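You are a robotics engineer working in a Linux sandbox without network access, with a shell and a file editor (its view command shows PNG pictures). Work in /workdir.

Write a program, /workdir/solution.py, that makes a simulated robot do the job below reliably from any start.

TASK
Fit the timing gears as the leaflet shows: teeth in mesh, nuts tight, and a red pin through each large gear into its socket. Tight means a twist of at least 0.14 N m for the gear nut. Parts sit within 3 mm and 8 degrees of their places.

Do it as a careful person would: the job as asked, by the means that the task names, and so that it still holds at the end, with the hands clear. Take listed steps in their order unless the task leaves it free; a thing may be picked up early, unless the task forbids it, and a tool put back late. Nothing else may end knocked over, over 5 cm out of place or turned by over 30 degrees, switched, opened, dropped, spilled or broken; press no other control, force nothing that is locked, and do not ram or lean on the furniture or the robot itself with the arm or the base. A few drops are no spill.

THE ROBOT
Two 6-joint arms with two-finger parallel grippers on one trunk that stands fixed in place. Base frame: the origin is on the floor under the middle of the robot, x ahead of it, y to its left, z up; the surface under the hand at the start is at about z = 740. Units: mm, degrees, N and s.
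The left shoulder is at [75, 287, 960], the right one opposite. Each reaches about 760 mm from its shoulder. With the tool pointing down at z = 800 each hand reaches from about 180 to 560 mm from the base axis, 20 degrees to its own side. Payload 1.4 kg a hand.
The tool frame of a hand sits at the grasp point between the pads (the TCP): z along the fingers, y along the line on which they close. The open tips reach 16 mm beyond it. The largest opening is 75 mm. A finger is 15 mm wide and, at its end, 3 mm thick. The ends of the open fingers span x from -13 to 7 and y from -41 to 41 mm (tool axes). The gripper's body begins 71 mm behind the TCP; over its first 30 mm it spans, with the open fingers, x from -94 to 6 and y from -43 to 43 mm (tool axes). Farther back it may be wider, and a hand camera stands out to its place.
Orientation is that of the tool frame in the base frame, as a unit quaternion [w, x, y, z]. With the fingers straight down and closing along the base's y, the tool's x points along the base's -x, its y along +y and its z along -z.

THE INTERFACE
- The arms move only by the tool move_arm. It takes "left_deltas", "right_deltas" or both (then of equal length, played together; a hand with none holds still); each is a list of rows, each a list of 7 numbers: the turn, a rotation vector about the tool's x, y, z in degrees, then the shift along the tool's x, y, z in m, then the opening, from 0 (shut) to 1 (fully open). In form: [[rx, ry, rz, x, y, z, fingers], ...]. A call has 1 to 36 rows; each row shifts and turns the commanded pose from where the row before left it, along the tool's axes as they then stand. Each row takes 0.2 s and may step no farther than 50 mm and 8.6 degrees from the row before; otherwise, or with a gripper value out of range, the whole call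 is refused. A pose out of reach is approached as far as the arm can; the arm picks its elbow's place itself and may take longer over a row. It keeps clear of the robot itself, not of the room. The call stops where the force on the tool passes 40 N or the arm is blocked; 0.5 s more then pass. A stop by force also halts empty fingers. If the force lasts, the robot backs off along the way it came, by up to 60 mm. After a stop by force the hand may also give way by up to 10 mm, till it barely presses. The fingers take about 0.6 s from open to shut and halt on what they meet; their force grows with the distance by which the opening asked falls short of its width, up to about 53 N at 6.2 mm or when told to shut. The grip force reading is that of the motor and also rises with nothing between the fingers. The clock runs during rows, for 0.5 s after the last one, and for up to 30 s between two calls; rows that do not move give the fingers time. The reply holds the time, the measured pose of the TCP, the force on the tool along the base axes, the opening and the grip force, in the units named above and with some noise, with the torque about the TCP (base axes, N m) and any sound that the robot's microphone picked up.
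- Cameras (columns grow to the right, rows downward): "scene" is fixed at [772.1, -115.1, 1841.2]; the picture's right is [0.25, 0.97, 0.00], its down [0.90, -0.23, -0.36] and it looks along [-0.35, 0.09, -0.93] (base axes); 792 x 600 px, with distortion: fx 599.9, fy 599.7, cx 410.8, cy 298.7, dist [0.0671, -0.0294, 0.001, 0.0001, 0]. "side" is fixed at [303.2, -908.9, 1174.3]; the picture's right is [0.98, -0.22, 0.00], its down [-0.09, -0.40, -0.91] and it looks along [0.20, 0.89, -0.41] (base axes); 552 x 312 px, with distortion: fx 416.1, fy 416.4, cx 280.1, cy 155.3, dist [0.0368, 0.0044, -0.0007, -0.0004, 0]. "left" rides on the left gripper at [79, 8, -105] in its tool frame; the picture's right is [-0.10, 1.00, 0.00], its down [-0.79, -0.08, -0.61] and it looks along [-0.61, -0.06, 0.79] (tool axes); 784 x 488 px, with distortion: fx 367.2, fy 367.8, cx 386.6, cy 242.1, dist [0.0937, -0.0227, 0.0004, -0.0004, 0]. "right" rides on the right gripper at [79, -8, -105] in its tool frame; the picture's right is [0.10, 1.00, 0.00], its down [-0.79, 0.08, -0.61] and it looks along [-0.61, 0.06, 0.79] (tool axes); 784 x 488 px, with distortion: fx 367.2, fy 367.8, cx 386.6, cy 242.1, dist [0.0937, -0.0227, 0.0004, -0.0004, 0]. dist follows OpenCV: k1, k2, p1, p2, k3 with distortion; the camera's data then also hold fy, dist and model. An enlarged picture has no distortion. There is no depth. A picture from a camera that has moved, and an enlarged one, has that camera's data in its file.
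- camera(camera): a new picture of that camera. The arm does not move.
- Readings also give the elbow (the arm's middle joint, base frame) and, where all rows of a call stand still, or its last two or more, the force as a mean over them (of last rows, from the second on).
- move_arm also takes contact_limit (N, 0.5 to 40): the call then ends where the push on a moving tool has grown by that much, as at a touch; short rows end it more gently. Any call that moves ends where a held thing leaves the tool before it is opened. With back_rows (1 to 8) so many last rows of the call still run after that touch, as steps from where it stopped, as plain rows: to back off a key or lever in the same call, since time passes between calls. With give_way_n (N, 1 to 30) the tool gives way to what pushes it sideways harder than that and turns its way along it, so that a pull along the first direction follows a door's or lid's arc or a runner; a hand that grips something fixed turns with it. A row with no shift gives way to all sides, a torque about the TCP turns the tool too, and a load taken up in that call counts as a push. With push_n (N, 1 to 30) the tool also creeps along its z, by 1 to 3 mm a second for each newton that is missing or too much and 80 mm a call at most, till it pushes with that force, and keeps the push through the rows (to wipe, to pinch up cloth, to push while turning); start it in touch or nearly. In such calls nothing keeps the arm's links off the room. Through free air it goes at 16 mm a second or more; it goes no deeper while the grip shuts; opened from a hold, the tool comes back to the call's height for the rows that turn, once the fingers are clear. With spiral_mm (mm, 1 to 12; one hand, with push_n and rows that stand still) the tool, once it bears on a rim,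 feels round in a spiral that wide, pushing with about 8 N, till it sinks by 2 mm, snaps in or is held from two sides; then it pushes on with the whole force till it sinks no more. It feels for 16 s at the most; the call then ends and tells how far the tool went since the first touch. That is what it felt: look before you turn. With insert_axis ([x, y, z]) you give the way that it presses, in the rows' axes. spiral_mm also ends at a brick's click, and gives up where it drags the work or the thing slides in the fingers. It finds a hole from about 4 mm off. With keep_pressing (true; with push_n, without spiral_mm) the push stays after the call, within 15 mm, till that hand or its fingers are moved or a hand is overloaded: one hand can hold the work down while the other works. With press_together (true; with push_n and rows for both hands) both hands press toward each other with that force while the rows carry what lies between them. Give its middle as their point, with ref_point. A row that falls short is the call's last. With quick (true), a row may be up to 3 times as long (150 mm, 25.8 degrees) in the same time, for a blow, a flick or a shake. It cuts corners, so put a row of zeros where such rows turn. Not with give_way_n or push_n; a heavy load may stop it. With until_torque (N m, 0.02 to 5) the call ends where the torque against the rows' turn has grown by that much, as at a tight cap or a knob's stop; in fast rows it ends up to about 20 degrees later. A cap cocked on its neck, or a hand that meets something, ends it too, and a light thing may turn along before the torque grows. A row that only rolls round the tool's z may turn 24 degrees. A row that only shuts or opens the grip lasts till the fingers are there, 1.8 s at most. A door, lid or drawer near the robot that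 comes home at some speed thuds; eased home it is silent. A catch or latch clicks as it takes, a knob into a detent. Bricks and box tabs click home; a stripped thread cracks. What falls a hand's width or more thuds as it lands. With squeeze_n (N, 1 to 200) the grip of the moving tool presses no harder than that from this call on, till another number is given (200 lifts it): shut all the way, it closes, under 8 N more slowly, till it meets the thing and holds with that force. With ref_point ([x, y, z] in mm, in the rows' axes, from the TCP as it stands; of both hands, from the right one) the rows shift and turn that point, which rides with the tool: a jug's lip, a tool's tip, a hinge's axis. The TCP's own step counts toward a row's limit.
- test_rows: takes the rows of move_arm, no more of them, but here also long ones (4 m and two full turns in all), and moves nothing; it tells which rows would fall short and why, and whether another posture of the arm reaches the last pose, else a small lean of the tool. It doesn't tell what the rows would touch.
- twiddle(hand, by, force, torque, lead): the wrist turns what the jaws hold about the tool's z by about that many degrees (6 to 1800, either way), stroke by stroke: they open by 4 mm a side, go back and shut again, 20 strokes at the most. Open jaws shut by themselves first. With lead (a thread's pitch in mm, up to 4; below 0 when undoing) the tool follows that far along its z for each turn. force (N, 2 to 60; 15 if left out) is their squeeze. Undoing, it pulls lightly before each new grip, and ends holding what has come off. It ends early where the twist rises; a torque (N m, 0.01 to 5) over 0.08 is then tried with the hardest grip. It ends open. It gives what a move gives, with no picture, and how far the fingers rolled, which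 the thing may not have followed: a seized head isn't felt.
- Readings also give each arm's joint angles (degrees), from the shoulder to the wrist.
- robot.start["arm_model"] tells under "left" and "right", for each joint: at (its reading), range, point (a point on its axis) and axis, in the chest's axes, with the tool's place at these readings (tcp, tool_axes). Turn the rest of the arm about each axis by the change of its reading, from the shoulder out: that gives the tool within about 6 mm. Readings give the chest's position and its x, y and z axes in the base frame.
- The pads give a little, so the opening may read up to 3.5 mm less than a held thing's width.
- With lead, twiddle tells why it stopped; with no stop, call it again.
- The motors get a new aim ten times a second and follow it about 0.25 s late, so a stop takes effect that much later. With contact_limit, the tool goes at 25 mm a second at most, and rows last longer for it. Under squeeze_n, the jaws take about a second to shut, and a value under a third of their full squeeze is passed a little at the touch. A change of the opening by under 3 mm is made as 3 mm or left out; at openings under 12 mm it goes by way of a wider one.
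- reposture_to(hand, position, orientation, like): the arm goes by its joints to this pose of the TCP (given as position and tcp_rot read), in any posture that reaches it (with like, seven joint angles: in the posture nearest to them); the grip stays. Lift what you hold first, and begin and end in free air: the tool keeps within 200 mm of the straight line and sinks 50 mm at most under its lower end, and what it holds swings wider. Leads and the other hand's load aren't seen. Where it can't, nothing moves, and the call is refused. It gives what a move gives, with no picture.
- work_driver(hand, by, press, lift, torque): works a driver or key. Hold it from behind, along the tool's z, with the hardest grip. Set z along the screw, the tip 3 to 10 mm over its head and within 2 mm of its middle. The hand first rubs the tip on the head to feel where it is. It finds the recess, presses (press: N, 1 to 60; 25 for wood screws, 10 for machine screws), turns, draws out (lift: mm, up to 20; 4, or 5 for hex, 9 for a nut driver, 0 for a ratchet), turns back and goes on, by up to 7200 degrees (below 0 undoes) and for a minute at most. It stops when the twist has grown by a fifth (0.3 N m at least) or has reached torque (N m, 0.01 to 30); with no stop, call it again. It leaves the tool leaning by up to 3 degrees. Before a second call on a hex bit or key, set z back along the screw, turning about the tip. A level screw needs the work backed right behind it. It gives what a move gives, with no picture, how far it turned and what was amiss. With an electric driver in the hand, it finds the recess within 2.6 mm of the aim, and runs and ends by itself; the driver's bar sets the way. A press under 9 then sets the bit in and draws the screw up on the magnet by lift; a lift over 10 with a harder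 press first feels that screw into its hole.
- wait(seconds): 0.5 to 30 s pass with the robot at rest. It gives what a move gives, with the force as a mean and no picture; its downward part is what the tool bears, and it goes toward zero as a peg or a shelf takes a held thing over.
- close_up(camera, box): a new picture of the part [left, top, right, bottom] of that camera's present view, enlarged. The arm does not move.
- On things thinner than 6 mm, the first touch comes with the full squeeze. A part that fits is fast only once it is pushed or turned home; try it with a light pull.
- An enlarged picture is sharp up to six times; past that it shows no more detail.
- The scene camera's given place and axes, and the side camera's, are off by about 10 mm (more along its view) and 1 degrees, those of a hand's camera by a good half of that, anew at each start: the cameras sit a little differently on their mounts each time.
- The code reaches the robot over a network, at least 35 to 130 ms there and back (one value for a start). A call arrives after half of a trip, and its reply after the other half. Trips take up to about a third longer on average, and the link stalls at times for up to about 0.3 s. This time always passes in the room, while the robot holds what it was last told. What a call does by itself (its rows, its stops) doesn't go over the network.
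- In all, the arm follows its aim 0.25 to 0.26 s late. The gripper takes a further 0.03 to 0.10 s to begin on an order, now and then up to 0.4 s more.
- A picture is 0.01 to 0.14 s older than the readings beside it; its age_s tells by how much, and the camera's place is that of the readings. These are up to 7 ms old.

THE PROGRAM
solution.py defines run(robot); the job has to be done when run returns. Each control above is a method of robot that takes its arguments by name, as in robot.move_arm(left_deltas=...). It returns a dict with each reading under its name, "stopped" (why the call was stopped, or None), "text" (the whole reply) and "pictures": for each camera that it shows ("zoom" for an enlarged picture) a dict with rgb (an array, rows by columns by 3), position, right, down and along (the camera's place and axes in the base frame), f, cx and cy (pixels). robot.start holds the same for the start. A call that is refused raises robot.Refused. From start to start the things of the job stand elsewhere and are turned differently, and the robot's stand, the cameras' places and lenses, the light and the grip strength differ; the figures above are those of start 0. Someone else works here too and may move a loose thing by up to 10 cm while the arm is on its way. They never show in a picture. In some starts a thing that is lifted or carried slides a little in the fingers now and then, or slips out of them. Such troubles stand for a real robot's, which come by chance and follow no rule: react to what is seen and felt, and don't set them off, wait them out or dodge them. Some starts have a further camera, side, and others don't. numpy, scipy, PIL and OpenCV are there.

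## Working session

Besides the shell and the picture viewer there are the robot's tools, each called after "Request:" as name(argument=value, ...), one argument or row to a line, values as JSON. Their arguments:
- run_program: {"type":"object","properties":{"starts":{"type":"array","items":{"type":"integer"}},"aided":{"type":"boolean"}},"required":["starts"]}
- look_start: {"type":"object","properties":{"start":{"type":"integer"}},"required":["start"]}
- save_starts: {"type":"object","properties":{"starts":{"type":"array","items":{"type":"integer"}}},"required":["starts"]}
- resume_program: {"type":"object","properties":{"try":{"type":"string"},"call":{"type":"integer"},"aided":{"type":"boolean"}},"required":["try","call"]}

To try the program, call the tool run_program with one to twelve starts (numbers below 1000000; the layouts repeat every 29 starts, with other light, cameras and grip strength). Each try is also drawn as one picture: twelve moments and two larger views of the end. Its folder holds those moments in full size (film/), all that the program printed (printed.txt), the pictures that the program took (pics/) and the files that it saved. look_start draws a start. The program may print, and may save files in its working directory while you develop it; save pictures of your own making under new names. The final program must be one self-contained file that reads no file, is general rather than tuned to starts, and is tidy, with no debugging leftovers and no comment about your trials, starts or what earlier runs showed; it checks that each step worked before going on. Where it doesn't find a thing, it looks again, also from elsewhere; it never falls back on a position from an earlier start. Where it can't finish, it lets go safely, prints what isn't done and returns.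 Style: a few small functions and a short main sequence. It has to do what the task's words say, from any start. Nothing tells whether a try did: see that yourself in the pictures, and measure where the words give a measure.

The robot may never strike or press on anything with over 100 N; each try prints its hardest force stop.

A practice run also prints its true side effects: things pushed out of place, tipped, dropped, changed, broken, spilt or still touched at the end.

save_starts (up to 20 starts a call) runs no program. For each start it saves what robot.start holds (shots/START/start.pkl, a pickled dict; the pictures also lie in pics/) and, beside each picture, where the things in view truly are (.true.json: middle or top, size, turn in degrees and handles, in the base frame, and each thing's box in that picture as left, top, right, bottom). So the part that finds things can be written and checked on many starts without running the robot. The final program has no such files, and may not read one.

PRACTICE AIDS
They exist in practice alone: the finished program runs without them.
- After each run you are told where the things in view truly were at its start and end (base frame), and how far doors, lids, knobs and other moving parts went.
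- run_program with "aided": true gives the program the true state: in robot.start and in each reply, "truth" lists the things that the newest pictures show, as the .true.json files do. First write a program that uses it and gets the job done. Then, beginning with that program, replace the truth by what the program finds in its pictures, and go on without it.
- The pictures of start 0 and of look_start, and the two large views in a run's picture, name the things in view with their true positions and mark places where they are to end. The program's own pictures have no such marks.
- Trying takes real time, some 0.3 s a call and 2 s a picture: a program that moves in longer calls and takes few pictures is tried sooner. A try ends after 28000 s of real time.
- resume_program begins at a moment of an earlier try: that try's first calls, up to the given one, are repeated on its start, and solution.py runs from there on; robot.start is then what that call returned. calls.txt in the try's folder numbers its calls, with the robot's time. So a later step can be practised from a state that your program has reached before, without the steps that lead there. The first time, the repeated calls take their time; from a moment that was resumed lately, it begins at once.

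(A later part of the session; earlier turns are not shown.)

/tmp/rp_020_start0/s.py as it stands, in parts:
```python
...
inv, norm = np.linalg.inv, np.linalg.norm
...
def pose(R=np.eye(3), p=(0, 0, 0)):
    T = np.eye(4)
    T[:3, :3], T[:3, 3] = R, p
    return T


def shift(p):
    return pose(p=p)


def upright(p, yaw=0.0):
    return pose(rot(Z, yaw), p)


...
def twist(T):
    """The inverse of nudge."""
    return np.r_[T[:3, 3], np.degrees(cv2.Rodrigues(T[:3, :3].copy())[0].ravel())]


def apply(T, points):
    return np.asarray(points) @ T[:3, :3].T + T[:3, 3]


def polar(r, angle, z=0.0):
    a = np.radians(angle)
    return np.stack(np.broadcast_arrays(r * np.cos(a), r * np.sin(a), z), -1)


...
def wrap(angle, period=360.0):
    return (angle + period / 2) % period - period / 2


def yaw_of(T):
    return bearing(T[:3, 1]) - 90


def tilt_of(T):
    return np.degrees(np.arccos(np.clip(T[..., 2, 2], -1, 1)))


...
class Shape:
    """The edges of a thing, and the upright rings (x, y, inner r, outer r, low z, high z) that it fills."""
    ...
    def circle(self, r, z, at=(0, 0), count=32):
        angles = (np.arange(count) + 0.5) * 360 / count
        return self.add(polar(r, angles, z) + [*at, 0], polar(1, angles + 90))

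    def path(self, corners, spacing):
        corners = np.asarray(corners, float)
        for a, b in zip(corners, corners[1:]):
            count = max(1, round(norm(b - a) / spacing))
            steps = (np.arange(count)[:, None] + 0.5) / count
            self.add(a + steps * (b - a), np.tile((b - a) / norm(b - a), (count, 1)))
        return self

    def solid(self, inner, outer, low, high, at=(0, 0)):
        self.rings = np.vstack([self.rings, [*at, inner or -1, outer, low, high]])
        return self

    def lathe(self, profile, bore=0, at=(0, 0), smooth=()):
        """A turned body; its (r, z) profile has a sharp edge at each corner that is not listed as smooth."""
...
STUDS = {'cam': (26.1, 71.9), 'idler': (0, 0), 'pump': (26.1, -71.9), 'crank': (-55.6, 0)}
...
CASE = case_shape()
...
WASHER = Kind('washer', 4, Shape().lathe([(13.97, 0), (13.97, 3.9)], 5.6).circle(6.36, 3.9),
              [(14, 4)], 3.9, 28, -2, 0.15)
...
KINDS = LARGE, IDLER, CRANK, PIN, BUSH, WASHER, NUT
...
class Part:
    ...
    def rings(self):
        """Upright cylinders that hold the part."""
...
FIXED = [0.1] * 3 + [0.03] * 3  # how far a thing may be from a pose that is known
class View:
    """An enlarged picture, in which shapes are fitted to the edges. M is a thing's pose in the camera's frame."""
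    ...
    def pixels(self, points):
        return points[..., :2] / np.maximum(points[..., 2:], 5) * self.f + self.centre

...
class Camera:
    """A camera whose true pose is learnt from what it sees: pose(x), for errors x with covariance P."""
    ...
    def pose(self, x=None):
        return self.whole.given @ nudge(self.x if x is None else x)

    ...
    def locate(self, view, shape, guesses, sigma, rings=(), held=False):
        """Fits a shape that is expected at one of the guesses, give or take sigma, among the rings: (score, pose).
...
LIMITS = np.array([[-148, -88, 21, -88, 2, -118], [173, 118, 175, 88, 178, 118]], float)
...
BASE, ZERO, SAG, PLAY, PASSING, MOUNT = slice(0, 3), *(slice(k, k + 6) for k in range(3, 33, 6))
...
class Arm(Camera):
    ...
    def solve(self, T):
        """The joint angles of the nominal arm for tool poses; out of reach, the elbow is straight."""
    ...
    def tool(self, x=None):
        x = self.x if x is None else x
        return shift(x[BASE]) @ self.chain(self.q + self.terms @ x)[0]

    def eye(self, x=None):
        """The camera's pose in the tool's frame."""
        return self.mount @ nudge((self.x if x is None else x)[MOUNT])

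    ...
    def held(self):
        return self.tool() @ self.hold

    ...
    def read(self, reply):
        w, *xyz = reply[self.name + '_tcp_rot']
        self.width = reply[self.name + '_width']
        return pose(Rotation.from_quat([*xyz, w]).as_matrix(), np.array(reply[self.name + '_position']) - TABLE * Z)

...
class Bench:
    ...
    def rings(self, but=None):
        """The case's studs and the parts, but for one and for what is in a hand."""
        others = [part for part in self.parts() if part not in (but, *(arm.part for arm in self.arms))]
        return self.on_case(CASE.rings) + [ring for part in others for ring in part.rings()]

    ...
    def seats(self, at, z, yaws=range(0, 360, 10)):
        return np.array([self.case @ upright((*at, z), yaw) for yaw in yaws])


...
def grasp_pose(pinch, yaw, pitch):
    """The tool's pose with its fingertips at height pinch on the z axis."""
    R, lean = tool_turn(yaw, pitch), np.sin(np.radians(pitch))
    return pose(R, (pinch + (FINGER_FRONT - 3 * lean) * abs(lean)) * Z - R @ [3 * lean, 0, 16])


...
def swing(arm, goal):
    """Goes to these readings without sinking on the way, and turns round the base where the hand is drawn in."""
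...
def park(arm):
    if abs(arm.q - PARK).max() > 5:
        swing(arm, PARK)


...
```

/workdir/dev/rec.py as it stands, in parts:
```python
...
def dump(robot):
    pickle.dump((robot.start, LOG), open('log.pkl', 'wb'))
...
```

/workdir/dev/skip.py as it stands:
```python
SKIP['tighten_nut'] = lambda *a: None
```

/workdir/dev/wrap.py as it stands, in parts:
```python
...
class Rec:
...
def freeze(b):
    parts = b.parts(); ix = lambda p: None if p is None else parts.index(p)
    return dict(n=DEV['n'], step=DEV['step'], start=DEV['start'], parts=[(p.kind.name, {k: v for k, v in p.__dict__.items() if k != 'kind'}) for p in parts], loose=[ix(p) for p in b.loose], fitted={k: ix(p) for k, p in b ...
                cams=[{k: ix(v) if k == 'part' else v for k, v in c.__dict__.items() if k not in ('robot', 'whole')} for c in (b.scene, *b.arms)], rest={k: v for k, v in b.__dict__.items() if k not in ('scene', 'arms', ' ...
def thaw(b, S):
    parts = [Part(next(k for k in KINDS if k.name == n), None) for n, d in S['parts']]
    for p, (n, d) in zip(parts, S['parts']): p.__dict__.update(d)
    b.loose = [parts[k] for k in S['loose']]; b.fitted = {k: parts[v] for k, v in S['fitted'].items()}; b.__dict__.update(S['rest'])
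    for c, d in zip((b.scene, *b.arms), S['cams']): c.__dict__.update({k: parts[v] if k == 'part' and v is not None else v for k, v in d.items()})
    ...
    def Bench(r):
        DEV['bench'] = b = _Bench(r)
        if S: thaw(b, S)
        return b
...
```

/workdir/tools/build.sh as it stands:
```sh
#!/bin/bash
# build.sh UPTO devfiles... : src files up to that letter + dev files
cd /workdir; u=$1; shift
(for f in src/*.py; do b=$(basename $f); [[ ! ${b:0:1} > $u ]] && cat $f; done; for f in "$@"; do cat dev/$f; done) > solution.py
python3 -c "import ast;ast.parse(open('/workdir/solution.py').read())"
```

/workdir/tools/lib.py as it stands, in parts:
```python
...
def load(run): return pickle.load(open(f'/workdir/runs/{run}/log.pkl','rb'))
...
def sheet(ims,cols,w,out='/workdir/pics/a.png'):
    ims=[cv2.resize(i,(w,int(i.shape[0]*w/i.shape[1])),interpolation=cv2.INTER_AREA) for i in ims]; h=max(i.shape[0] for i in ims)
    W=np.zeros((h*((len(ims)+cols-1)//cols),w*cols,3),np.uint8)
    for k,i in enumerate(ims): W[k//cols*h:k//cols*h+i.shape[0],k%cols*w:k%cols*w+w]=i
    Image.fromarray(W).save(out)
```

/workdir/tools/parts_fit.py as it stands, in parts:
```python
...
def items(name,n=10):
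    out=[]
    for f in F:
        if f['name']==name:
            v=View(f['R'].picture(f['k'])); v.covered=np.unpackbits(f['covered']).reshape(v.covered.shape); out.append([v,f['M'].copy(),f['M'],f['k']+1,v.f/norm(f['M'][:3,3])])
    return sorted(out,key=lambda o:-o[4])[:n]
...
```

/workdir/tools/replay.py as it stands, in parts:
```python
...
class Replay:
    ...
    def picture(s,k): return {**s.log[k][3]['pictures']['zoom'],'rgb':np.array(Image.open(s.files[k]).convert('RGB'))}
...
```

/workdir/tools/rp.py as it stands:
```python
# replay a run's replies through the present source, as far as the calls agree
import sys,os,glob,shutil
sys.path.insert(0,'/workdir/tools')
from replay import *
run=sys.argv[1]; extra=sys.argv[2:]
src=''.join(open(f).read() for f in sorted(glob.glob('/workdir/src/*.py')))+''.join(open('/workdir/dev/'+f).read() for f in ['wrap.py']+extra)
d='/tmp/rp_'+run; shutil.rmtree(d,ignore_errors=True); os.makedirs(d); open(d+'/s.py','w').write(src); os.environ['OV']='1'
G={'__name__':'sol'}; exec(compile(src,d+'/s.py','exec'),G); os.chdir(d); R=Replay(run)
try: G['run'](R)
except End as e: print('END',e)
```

View /workdir/pics/a.png

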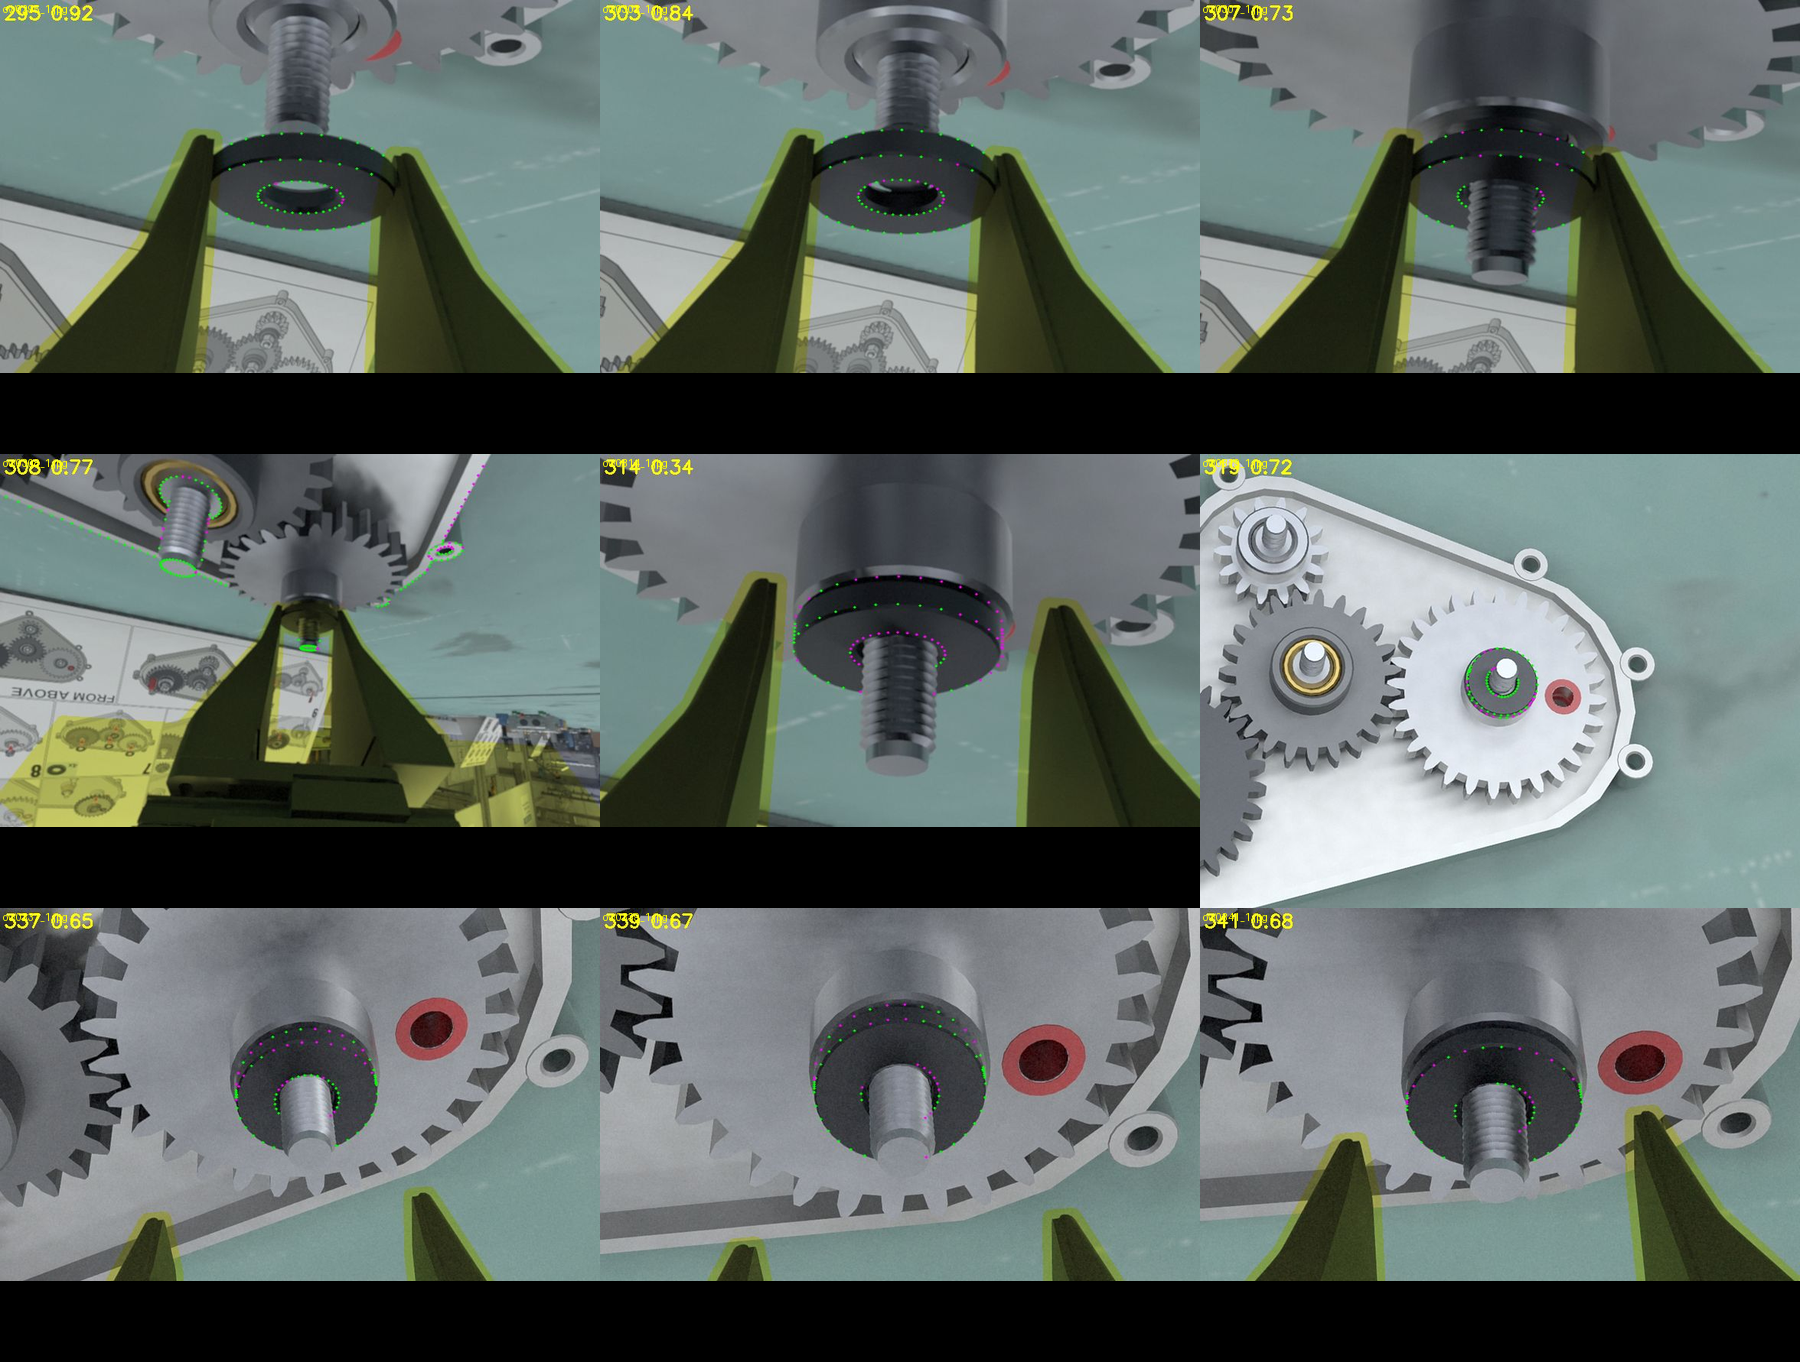

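```bash
cd /workdir && cat > dev/snap.py <<'E'
# keeps everything that each locate call had, for later study
SNAP=[]
_loc2=Camera.locate
def _snap(cam,view,shape,guesses,sigma,rings=(),held=False):
    b=DEV['bench']; S=freeze(b) if b is not None and b.case is not None else None
    import copy
    name='case' if shape is CASE else next((k.name for k in KINDS if k.shape is shape),'other')
    rec=copy.deepcopy(dict(n=DEV['n'],cam=cam.name,S=S,name=name,guesses=guesses,sigma=sigma,rings=rings,held=held,covered=np.packbits(view.covered)))
    out=_loc2(cam,view,shape,guesses,sigma,rings,held); rec['out']=out; SNAP.append(rec)
    return out
Camera.locate=_snap
_run2=run
def run(robot):
    try: _run2(robot)
    finally: pickle.dump(SNAP,open('snap.pkl','wb'))
E
cp -r src /tmp/src_020; python3 tools/rp.py 020_start0 skip.py snap.py | tail -1
cat > tools/study.py <<'E'
from lib import *
from replay import Replay
exec(open('/workdir/dev/wrap.py').read().split('def freeze')[1].join(['def freeze','']).split('_attempt = attempt')[0])
class Study:
    def __init__(s,run):
        s.R=Replay(run); s.snaps=pickle.load(open(f'/tmp/rp_{run}/snap.pkl','rb'))
    def at(s,n,k=0):
        import copy
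        rec=[r for r in s.snaps if r['n']==n][k]; b=Bench(s.R); thaw(b,copy.deepcopy(rec['S'])); cam=next(c for c in (b.scene,*b.arms) if c.name==rec['cam'])
        v=View(s.R.picture(n-1)); v.covered=np.unpackbits(rec['covered'])[:v.covered.size].reshape(v.covered.shape)
        return b,cam,v,rec
E
cat > /tmp/t.py <<'E'
import sys; sys.path.insert(0,'/workdir/tools')
from study import *
S=Study('020_start0'); ims=[]
for n in (293,296,304,308):
    for infl in (0,1):
        b,arm,v,rec=S.at(n); goal=b.seats(STUDS['cam'],0)[0]
        if infl: arm.P[PASSING,PASSING]+=np.eye(6)*0.5**2; arm.P[BASE,BASE]+=np.eye(3)*4
        o0=(arm.held()-goal)[:3,3]
        s,T=arm.locate(v,CASE,[b.case],FIXED,rec['rings']); o1=(arm.held()-goal)[:3,3]
        out=[]
        for g in ('idler','cam'):
            p=b.fitted[g]; G=upright(b.seats(STUDS[g],17.6)[0,:3,3],yaw_of(p.T))
            s2,T=arm.locate(v,p.kind.shape,[G],[.15,.15,.3,.1,.1,1.5],b.rings(p)); out+=['%s %.2f'%(g,s2),(arm.held()-goal)[:3,3]]
        print(n,infl,o0,'%.2f'%s,o1,*out)
E
python3 /tmp/t.py
```

```text
end 7 calls 674 real 48
293 0 [-1.11  0.1  81.09] 0.68 [-1.63 -1.5  79.26] idler 0.55 [-1.77 -1.66 79.21] cam 0.74 [-1.81 -1.71 79.24]
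293 1 [-1.11  0.1  81.09] 0.72 [-1.57 -1.37 78.98] idler 0.41 [-1.57 -1.37 78.98] cam 0.74 [-1.72 -1.57 79.08]
296 0 [ 0.33  1.32 67.25] 0.74 [-0.3   1.22 66.67] idler 0.76 [-0.47  1.06 66.54] cam 0.70 [-0.48  1.02 66.57]
296 1 [ 0.33  1.32 67.25] 0.78 [-0.05  1.6  66.25] idler 0.74 [-0.37  1.34 66.21] cam 0.71 [-0.38  1.23 66.29]
304 0 [-0.1   0.87 61.23] 0.71 [ 0.44 -0.2  60.74] idler 0.72 [ 0.27 -0.32 60.57] cam 0.69 [ 0.27 -0.36 60.61]
304 1 [-0.1   0.87 61.23] 0.76 [ 0.72  0.14 60.46] idler 0.71 [ 0.39 -0.11 60.39] cam 0.71 [ 0.39 -0.2  60.45]
308 0 [ 2.49  2.46 44.65] 0.77 [ 3.06  2.28 44.92] idler 0.81 [ 2.84  2.12 44.75] cam 0.73 [ 2.84  2.1  44.76]
308 1 [ 2.49  2.46 44.65] 0.81 [ 3.07  2.37 44.96] idler 0.80 [ 2.76  2.15 44.83] cam 0.74 [ 2.78  2.11 44.85]
```

```bash
cd /workdir && python3 - <<'E'
import json,glob
T=json.load(open(glob.glob('shots/0/pics/*scene.true.json')[0]))
for t in (T if isinstance(T,list) else T['things']):
    print({k:v for k,v in t.items() if k!='box'})
E
cat > /tmp/t.py <<'E'
import sys; sys.path.insert(0,'/workdir/tools')
from study import *
S=Study('020_start0'); ims=[]
for n in (286,295,307,341):
    b,arm,v,rec=S.at(n); T=rec['out'][1]
    M=inv(arm.eye() if rec['held'] else arm.pose())@T
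    c=v.pixels(apply(M,2*Z)).astype(int); x0,y0=max(c[0]-170,0),max(c[1]-120,0)
    ims.append(cv2.resize(((v.rgb[y0:y0+240,x0:x0+340]/255.)**0.5*255).astype(np.uint8),None,fx=3,fy=3,interpolation=cv2.INTER_CUBIC))
sheet(ims,2,900)
E
python3 /tmp/t.py
```

```text
{'name': 'idler bush', 'centre': [323.0, 100.0, 752.0], 'size': [24.0, 24.0, 24.0], 'yaw': 169.0, 'tilt': 0, 'foot_top_z': [740.0, 764.0]}
{'name': 'idler gear', 'centre': [454.0, 524.0, 752.0], 'size': [75.0, 75.0, 24.0], 'yaw': 163.0, 'tilt': 0, 'foot_top_z': [740.0, 764.0]}
{'name': 'gear washer', 'centre': [465.0, -166.0, 754.0], 'size': [28.0, 28.0, 4.0], 'yaw': -90.0, 'tilt': 0, 'foot_top_z': [752.0, 756.0]}
{'name': 'crank gear', 'centre': [344.0, 425.0, 752.0], 'size': [48.0, 47.0, 24.0], 'yaw': -1.0, 'tilt': 0, 'foot_top_z': [740.0, 764.0]}
{'name': 'gear washer', 'centre': [465.0, -222.0, 754.0], 'size': [28.0, 28.0, 4.0], 'yaw': -90.0, 'tilt': 0, 'foot_top_z': [752.0, 756.0]}
{'name': 'cam gear', 'centre': [501.0, 278.0, 752.0], 'size': [90.0, 90.0, 24.0], 'yaw': 61.0, 'tilt': 0, 'foot_top_z': [740.0, 764.0]}
{'name': 'gear washer', 'centre': [465.0, -278.0, 754.0], 'size': [28.0, 28.0, 4.0], 'yaw': -90.0, 'tilt': 0, 'foot_top_z': [752.0, 756.0]}
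{'name': 'pump gear', 'centre': [591.0, -187.0, 752.0], 'size': [90.0, 90.0, 24.0], 'yaw': -115.0, 'tilt': 0, 'foot_top_z': [740.0, 764.0]}
{'name': 'gear washer', 'centre': [465.0, -334.0, 754.0], 'size': [28.0, 28.0, 4.0], 'yaw': -90.0, 'tilt': 0, 'foot_top_z': [752.0, 756.0]}
{'name': 'timing pin', 'centre': [699.0, -402.0, 766.0], 'size': [14.0, 14.0, 52.0], 'yaw': -101.0, 'tilt': 0, 'foot_top_z': [740.0, 792.0]}
{'name': 'timing pin', 'centre': [396.0, -121.0, 766.0], 'size': [14.0, 14.0, 52.0], 'yaw': 157.0, 'tilt': 0, 'foot_top_z': [740.0, 792.0]}
{'name': 'gear nut', 'centre': [359.0, -167.0, 746.0], 'size': [21.0, 21.0, 13.0], 'yaw': 82.0, 'tilt': 0, 'foot_top_z': [740.0, 753.0]}
{'name': 'gear nut', 'centre': [407.0, -268.0, 746.0], 'size': [21.0, 21.0, 13.0], 'yaw': 20.0, 'tilt': 0, 'foot_top_z': [740.0, 753.0]}
{'name': 'gear nut', 'centre': [703.0, -186.0, 746.0], 'size': [21.0, 21.0, 13.0], 'yaw': 102.0, 'tilt': 0, 'foot_top_z': [740.0, 753.0]}
{'name': 'gear nut', 'centre': [425.0, -386.0, 746.0], 'size': [21.0, 21.0, 13.0], 'yaw': 141.0, 'tilt': 0, 'foot_top_z': [740.0, 753.0]}
{'name': 'timing case', 'centre': [475.0, 52.0, 771.0], 'size': [282.0, 200.0, 62.0], 'yaw': -90.0, 'tilt': 0, 'foot_top_z': [740.0, 802.0]}
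```

View /workdir/pics/a.png

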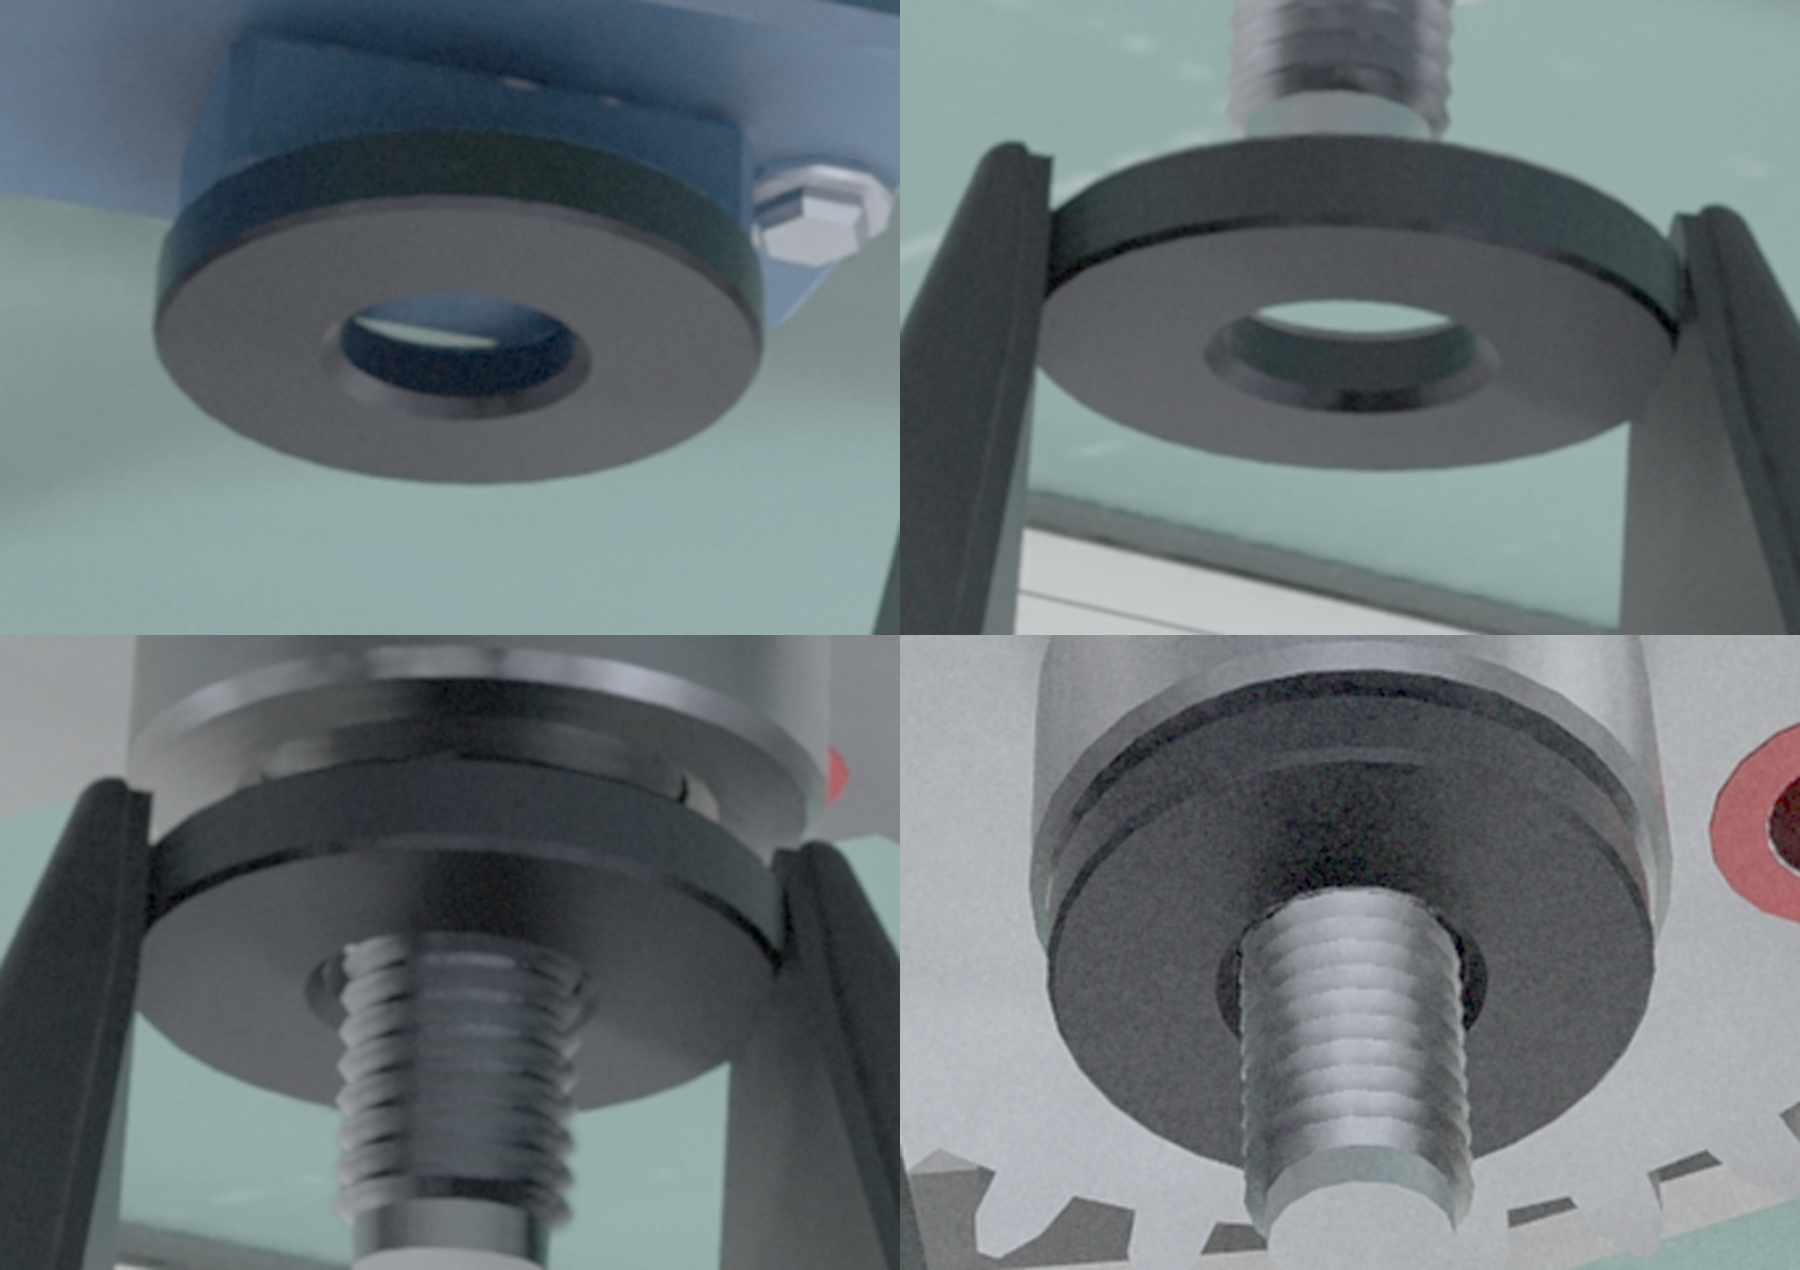

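```bash
cd /workdir && cat > /tmp/t.py <<'E'
import sys; sys.path.insert(0,'/workdir/tools')
from study import *
S=Study('020_start0')
def mk(c,wall=14.0,bore=5.35,top=6.35,both=False,inner=True):
    if both: s=Shape().lathe([(wall-c,0),(wall,c),(wall,4-c),(wall-c,4)],bore)
    else:
        s=Shape().circle(wall-c,c).circle(wall-c,4-c).solid(bore,wall-2*c,0,4); s.walls=np.array([[0,0,wall,0.4,wall,3.6]])
    s.circle(top,4)
    if inner: s.circle(bore,3).circle(bore,1)
    return s
shapes={'old':WASHER.shape,'c.1':mk(.1),'c.15':mk(.15),'c.2':mk(.2),'c.2noin':mk(.2,inner=False),'both.4':mk(.4,both=True),'both.3':mk(.3,both=True),'both.5':mk(.5,both=True)}
recs=[r for r in S.snaps if r['name']=='washer' and r['cam']!='scene']
print([(r['n'],r['held']) for r in recs])
for n in (281,284,286,290,295,303,307,314,337,339,341):
    b,arm,v,rec=S.at(n); print(n,rec['held']); x,P=arm.x.copy(),arm.P.copy()
    for k,s in shapes.items():
        arm.x,arm.P=x.copy(),P*1e-4
        sc,T=arm.locate(v,s,[rec['out'][1]],[3,3,3,2,2,.01],rec['rings'],rec['held'])
        if rec['held']: T=arm.tool()@T
        print('   %-8s %.2f'%(k,sc),(inv(b.case)@T)[:3,3]-[26.1,71.9,0],'%.1f'%tilt_of(T))
E
python3 /tmp/t.py
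```

```text
[(281, False), (284, False), (286, False), (290, True), (292, True), (295, True), (303, True), (307, True), (314, False), (337, False), (339, False), (341, False), (346, True), (349, True), (349, True), (352, True), (352, True), (360, True), (364, True), (371, False), (392, False), (394, False), (396, False), (402, True), (404, True), (407, True), (411, True), (415, True), (422, False), (443, False), (445, False), (447, False), (452, True), (452, True), (455, True), (455, True), (458, True), (458, True), (470, False), (491, False), (493, False), (495, False), (500, True), (500, True), (529, False), (532, False), (533, False), (534, False), (535, False), (536, False), (539, False), (540, False), (541, False), (542, False), (545, False), (546, False), (551, False), (554, False), (555, False), (556, False), (557, False), (558, False), (561, False), (562, False), (563, False), (564, False), (565, False), (570, False), (571, False), (572, False), (573, False), (574, False), (577, False), (578, False), (579, False), (580, False), (581, False), (584, False), (585, False), (586, False), (587, False), (588, False), (592, False), (593, False), (594, False), (597, False), (598, False), (601, False), (602, False), (603, False), (606, False), (607, False), (612, False), (617, False), (618, False), (619, False), (620, False), (621, False), (624, False), (626, False), (628, False), (630, False), (639, True), (641, True), (644, True), (652, True), (656, True), (656, True), (659, True), (672, False)]
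281 False
   old      0.79 [ -40.13 -288.35   10.36] 1.5
   c.1      0.68 [ -40.33 -288.11   10.63] 1.1
   c.15     0.66 [ -40.53 -287.88   10.92] 0.8
   c.2      0.64 [ -40.77 -287.6    11.28] 0.5
   c.2noin  0.72 [ -40.63 -287.79   11.04] 0.3
   both.4   0.73 [ -40.32 -288.12   10.63] 0.2
   both.3   0.73 [ -40.23 -288.23   10.48] 0.4
   both.5   0.71 [ -40.64 -287.75   11.12] 0.2
284 False
   old      0.82 [ -39.51 -288.36    9.72] 1.5
   c.1      0.67 [ -39.75 -288.45    9.96] 1.3
   c.15     0.63 [ -39.88 -288.49   10.13] 1.2
   c.2      0.55 [ -39.89 -288.48   10.18] 1.1
   c.2noin  0.59 [ -39.86 -288.46   10.11] 1.1
   both.4   0.74 [ -39.8  -288.47    9.99] 0.2
   both.3   0.71 [ -39.69 -288.43    9.87] 0.4
   both.5   0.69 [ -40.15 -288.56   10.37] 0.3
286 False
   old      0.73 [ -40.15 -287.56   10.65] 1.1
   c.1      0.59 [ -40.26 -287.58   10.66] 0.9
   c.15     0.59 [ -40.37 -287.62   10.73] 0.7
   c.2      0.57 [ -40.48 -287.67   10.8 ] 0.3
   c.2noin  0.67 [ -40.43 -287.66   10.75] 0.3
   both.4   0.68 [ -40.38 -287.61   10.69] 0.1
   both.3   0.64 [ -40.19 -287.56   10.58] 0.3
   both.5   0.66 [ -40.99 -287.8    11.03] 0.2
290 True
   old      0.94 [ -38.51 -287.03   78.26] 0.4
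   c.1      0.61 [ -38.78 -287.11   78.32] 0.2
   c.15     0.57 [ -38.85 -287.14   78.34] 0.3
   c.2      0.56 [ -39.12 -287.22   78.46] 0.6
   c.2noin  0.77 [ -39.09 -287.2    78.44] 0.6
   both.4   0.62 [ -39.22 -287.23   78.47] 0.2
   both.3   0.65 [ -38.72 -287.11   78.28] 0.3
   both.5   0.56 [ -39.57 -287.34   78.63] 0.2
295 True
   old      0.92 [ 0.55  1.55 67.1 ] 0.3
   c.1      0.60 [ 0.33  1.32 67.17] 0.4
   c.15     0.57 [ 0.24  1.23 67.22] 0.7
   c.2      0.55 [ 0.05  1.03 67.33] 1.0
   c.2noin  0.77 [ 0.14  1.11 67.27] 1.0
   both.4   0.61 [-0.16  0.8  67.42] 0.6
   both.3   0.61 [ 0.29  1.26 67.17] 0.7
   both.5   0.55 [-0.48  0.47 67.61] 0.6
303 True
   old      0.84 [ 0.1   1.07 61.1 ] 3.3
   c.1      0.61 [-0.44  0.53 61.34] 3.3
   c.15     0.53 [-0.6   0.38 61.43] 3.6
   c.2      0.51 [-0.78  0.2  61.53] 4.0
   c.2noin  0.71 [-0.45  0.51 61.34] 4.1
   both.4   0.57 [-0.8   0.14 61.51] 3.8
   both.3   0.60 [-0.42  0.53 61.31] 3.8
   both.5   0.52 [-1.09 -0.16 61.67] 3.9
307 True
   old      0.73 [ 2.55  2.49 44.62] 4.5
   c.1      0.64 [ 2.18  2.11 44.78] 4.5
   c.15     0.55 [ 1.66  1.65 45.06] 4.5
   c.2      0.43 [ 1.38  1.4  45.22] 4.8
   c.2noin  0.47 [ 1.29  1.31 45.26] 4.7
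   both.4   0.59 [ 1.62  1.56 45.02] 5.3
   both.3   0.64 [ 2.29  2.22 44.67] 5.5
   both.5   0.49 [ 1.09  1.03 45.28] 5.2
314 False
   old      0.50 [ 1.65  1.   40.9 ] 0.4
   c.1      0.60 [ 1.89  1.24 40.97] 0.9
   c.15     0.51 [ 1.88  1.23 40.98] 0.4
   c.2      0.48 [ 1.87  1.21 41.02] 0.1
   c.2noin  0.50 [ 1.87  1.22 41.01] 0.1
   both.4   0.69 [ 1.76  1.13 41.05] 0.1
   both.3   0.62 [ 1.94  1.32 40.9 ] 0.2
   both.5   0.52 [ 1.37  0.74 41.32] 0.0
337 False
   old      0.63 [ 2.55  1.18 41.19] 1.9
   c.1      0.59 [ 2.37  1.24 41.44] 1.4
   c.15     0.51 [ 2.19  1.31 41.75] 1.2
   c.2      0.51 [ 1.88  1.4  42.17] 1.1
   c.2noin  0.53 [ 1.88  1.39 42.15] 1.0
   both.4   0.60 [ 2.57  1.19 41.3 ] 0.3
   both.3   0.63 [ 2.6   1.17 41.19] 0.2
   both.5   0.55 [ 2.13  1.32 41.89] 0.3
339 False
   old      0.72 [ 1.72  1.14 40.56] 0.0
   c.1      0.64 [ 1.86  1.13 40.67] 1.5
   c.15     0.60 [ 1.31  1.14 41.16] 0.7
   c.2      0.56 [ 1.68  1.13 41.07] 1.0
   c.2noin  0.53 [ 1.68  1.12 41.06] 1.0
   both.4   0.70 [ 1.96  1.13 40.6 ] 0.2
   both.3   0.67 [ 2.03  1.13 40.46] 0.3
   both.5   0.63 [ 1.82  1.13 40.83] 0.4
341 False
   old      0.76 [ 2.07  0.44 41.29] 1.7
   c.1      0.75 [ 1.8   0.45 41.53] 1.4
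   c.15     0.62 [ 1.61  0.47 41.75] 0.9
   c.2      0.52 [ 1.2   0.5  42.18] 0.8
   c.2noin  0.51 [ 1.19  0.51 42.2 ] 0.8
   both.4   0.76 [ 1.9   0.44 41.5 ] 0.1
   both.3   0.72 [ 2.    0.44 41.36] 0.3
   both.5   0.64 [ 1.6   0.46 41.82] 0.3
```

```bash
cd /workdir && grep -n "meet\|plan_move\|grasp_part" runs/020_start5/log.txt | cut -c1-330 | sed -n 1,24p; python3 - <<'E'
import pickle,glob
for f in sorted(glob.glob('/workdir/runs/*/log.pkl')):
    try: s,L=pickle.load(open(f,'rb'))
    except Exception as e: continue
    for l in L:
        if l[0]=='test_rows': print(f,l[3]['text'][:600]); break
E
```

```text
43:[55 t61]   plan_move left pick (297.0 177.5 26.8 y-30.0 t164.0) goal (433.4 -48.2 17.6 y-9.8 t0.0) tool (430.6 -45.9 44.4 y-39.8 t164.0) direct True
45:[58 t73]   plan_move left pick (298.0 178.1 26.7 y-30.0 t164.0) goal (433.4 -48.2 17.6 y-9.8 t0.0) tool (430.6 -45.9 44.4 y-39.8 t164.0) direct True
48:[66 t80]   grasp_part width 22.5 off [ 1.03 -0.1   0.15 -0.09  0.19 -0.05]
80:[95 t105]   plan_move left pick (481.0 252.0 30.0 y-27.3 t172.0) goal (459.3 23.8 17.6 y66.4 t0.0) tool (457.5 24.2 47.7 y-13.6 t172.0) direct True
82:[97 t108]   plan_move left pick (482.0 254.0 29.8 y-27.5 t172.0) goal (459.3 23.8 17.6 y66.4 t0.0) tool (457.5 24.2 47.7 y-13.6 t172.0) direct True
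85:[103 t114]   grasp_part width 29.2 off [ 0.46  1.1   0.95 -0.04  0.06  0.03]
112:[135 t138]   plan_move left pick (313.2 365.5 30.3 y10.9 t164.0) goal (433.4 -48.2 17.6 y-56.4 t0.0) tool (430.9 -45.6 47.9 y-46.4 t164.0) direct True
114:[137 t144]   plan_move left pick (313.8 372.7 30.3 y10.6 t164.0) goal (433.4 -48.2 17.6 y-56.4 t0.0) tool (430.9 -45.6 47.9 y-46.4 t164.0) direct True
139:[165 t152]   plan_move left pick (253.1 405.0 30.3 y39.2 t164.0) goal (433.4 -48.2 17.6 y-87.7 t0.0) tool (431.0 -45.5 47.9 y-47.7 t164.0) direct True
141:[167 t160]   plan_move left pick (252.2 411.7 30.5 y38.6 t164.0) goal (433.4 -48.2 17.6 y-87.7 t0.0) tool (431.0 -45.5 47.9 y-47.7 t164.0) direct True
144:[172 t164]   !! left hand out of reach, approached as far as the arm can: row 2 (row 2: the arm would meet the robot's body; short by 6.0 mm and 0.0 degrees)
145:[173 t164]   !! left hand out of reach, approached as far as the arm can: row 1 (row 1: the arm would meet the robot's body; short by 8.0 mm and 1.0 degrees)
146:[174 t165]   !! left hand out of reach, approached as far as the arm can: row 1 (row 1: the arm would meet the robot's body; short by 8.0 mm and 1.0 degrees)
147:[175 t166]   !! left hand out of reach, approached as far as the arm can: row 1 (row 1: the arm would meet the robot's body; short by 9.0 mm and 1.0 degrees)
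148:[176 t167]   !! left hand out of reach, approached as far as the arm can: row 1 (row 1: the arm would meet the robot's body; short by 8.0 mm and 1.0 degrees)
149:[177 t167]   !! left hand out of reach, approached as far as the arm can: row 1 (row 1: the arm would meet the robot's body; short by 7.0 mm and 1.0 degrees)
172:[204 t176]   plan_move left pick (253.2 405.0 30.3 y39.2 t164.0) goal (433.4 -48.2 17.6 y-87.7 t0.0) tool (431.0 -45.5 47.9 y-47.7 t164.0) direct True
174:[206 t184]   plan_move left pick (252.8 411.2 30.4 y38.6 t164.0) goal (433.4 -48.2 17.6 y-87.7 t0.0) tool (431.0 -45.5 47.9 y-47.7 t164.0) direct True
177:[211 t188]   !! left hand out of reach, approached as far as the arm can: row 2 (row 2: the arm would meet the robot's body; short by 6.0 mm and 0.0 degrees)
178:[212 t189]   !! left hand out of reach, approached as far as the arm can: row 1 (row 1: the arm would meet the robot's body; short by 14.0 mm and 1.0 degrees)
179:[213 t189]   !! left hand out of reach, approached as far as the arm can: row 1 (row 1: the arm would meet the robot's body; short by 14.0 mm and 1.0 degrees)
180:[214 t190]   !! left hand out of reach, approached as far as the arm can: row 1 (row 1: the arm would meet the robot's body; short by 15.0 mm and 1.0 degrees)
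181:[215 t191]   !! left hand out of reach, approached as far as the arm can: row 1 (row 1: the arm would meet the robot's body; short by 13.0 mm and 1.0 degrees)
182:[216 t192]   !! left hand out of reach, approached as far as the arm can: row 1 (row 1: the arm would meet the robot's body; short by 14.0 mm and 1.0 degrees)
```

```bash
cd /workdir && cat > dev/body.py <<'E'

import pickle,time
def run(robot):
    b=Bench(robot); L,R=b.arms
    park(R); park(L); swing(L,np.array([0,10,95,60,90,0.]))
    rng=np.random.default_rng(0); out=[]; t0=time.time()
    while len(out)<1500 and time.time()-t0<1500:
        r,be,z,p,dy=rng.uniform(130,330),rng.uniform(-85,75),rng.choice([5,20,50,100,150,220]),rng.uniform(-40,45),rng.choice([0,rng.uniform(-110,110)])
        T=shift([*(L.root+polar(r,be))[:2],z])@grasp_pose(0,be+dy,p); q=L.solve(T)
        if (np.minimum(q-LIMITS[0],LIMITS[1]-q)<2).any(): continue
        s=twist(inv(L.order)@T); rep=robot.test_rows(left_deltas=[[*map(float,s[3:]),*map(float,s[:3]/1000),0.6]])
        out.append((r,be,z,p,dy,q,T,rep['text']))
        if len(out)<4: print(rep['text'])
    pickle.dump(out,open('body.pkl','wb')); print(len(out),time.time()-t0)
E
tools/build.sh z body.py
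```

```text
(no output)
```

Request:
run_program(
  starts=[0],
)

```text
start 0: the program ran to its end; ended at 209 s after 1503 calls; force stops 0; side effects: none; picture: runs/021_start0/film.png
truly, at the start (base frame, mm): idler bush middle [323.0, 100.0, 752.0], turned 169.0 degrees; idler gear middle [454.0, 524.0, 752.0], turned 163.0 degrees; gear washer middle [465.0, -166.0, 754.0], turned -90.0 degrees; crank gear middle [344.0, 425.0, 752.0], turned -1.0 degrees; gear washer middle [465.0, -222.0, 754.0], turned -90.0 degrees; cam gear middle [501.0, 278.0, 752.0], turned 61.0 degrees; gear washer middle [465.0, -278.0, 754.0], turned -90.0 degrees; pump gear middle [591.0, -187.0, 752.0], turned -115.0 degrees; gear washer middle [465.0, -334.0, 754.0], turned -90.0 degrees; timing pin middle [699.0, -402.0, 766.0], turned -101.0 degrees; timing pin middle [396.0, -121.0, 766.0], turned 157.0 degrees; gear nut middle [359.0, -167.0, 746.0], turned 82.0 degrees; gear nut middle [407.0, -268.0, 746.0], turned 20.0 degrees; gear nut middle [703.0, -186.0, 746.0], turned 102.0 degrees; gear nut middle [425.0, -386.0, 746.0], turned 141.0 degrees; timing case middle [475.0, 52.0, 771.0], turned -90.0 degrees
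truly, at the end (base frame, mm): idler bush middle [323.0, 100.0, 752.0], turned 169.0 degrees; idler gear middle [454.0, 524.0, 752.0], turned 163.0 degrees; gear washer middle [465.0, -166.0, 754.0], turned -90.0 degrees; crank gear middle [344.0, 425.0, 752.0], turned -1.0 degrees; gear washer middle [465.0, -222.0, 754.0], turned -90.0 degrees; cam gear middle [501.0, 278.0, 752.0], turned 61.0 degrees; gear washer middle [465.0, -278.0, 754.0], turned -90.0 degrees; pump gear middle [591.0, -187.0, 752.0], turned -115.0 degrees; gear washer middle [465.0, -334.0, 754.0], turned -90.0 degrees; timing pin middle [699.0, -402.0, 766.0], turned -101.0 degrees; timing pin middle [396.0, -121.0, 766.0], turned 157.0 degrees; gear nut middle [359.0, -167.0, 746.0], turned 82.0 degrees; gear nut middle [407.0, -268.0, 746.0], turned 20.0 degrees; gear nut middle [703.0, -186.0, 746.0], turned 102.0 degrees; gear nut middle [425.0, -386.0, 746.0], turned 141.0 degrees; timing case middle [475.0, 52.0, 771.0], turned -90.0 degrees
every row is in reach
every row is in reach
left hand would fall short: row 1 (row 1: the arm would meet the robot's body; short by 144.0 mm and 19.0 degrees; no clear posture reaches the last pose from here)
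1500 187.52648401260376
```

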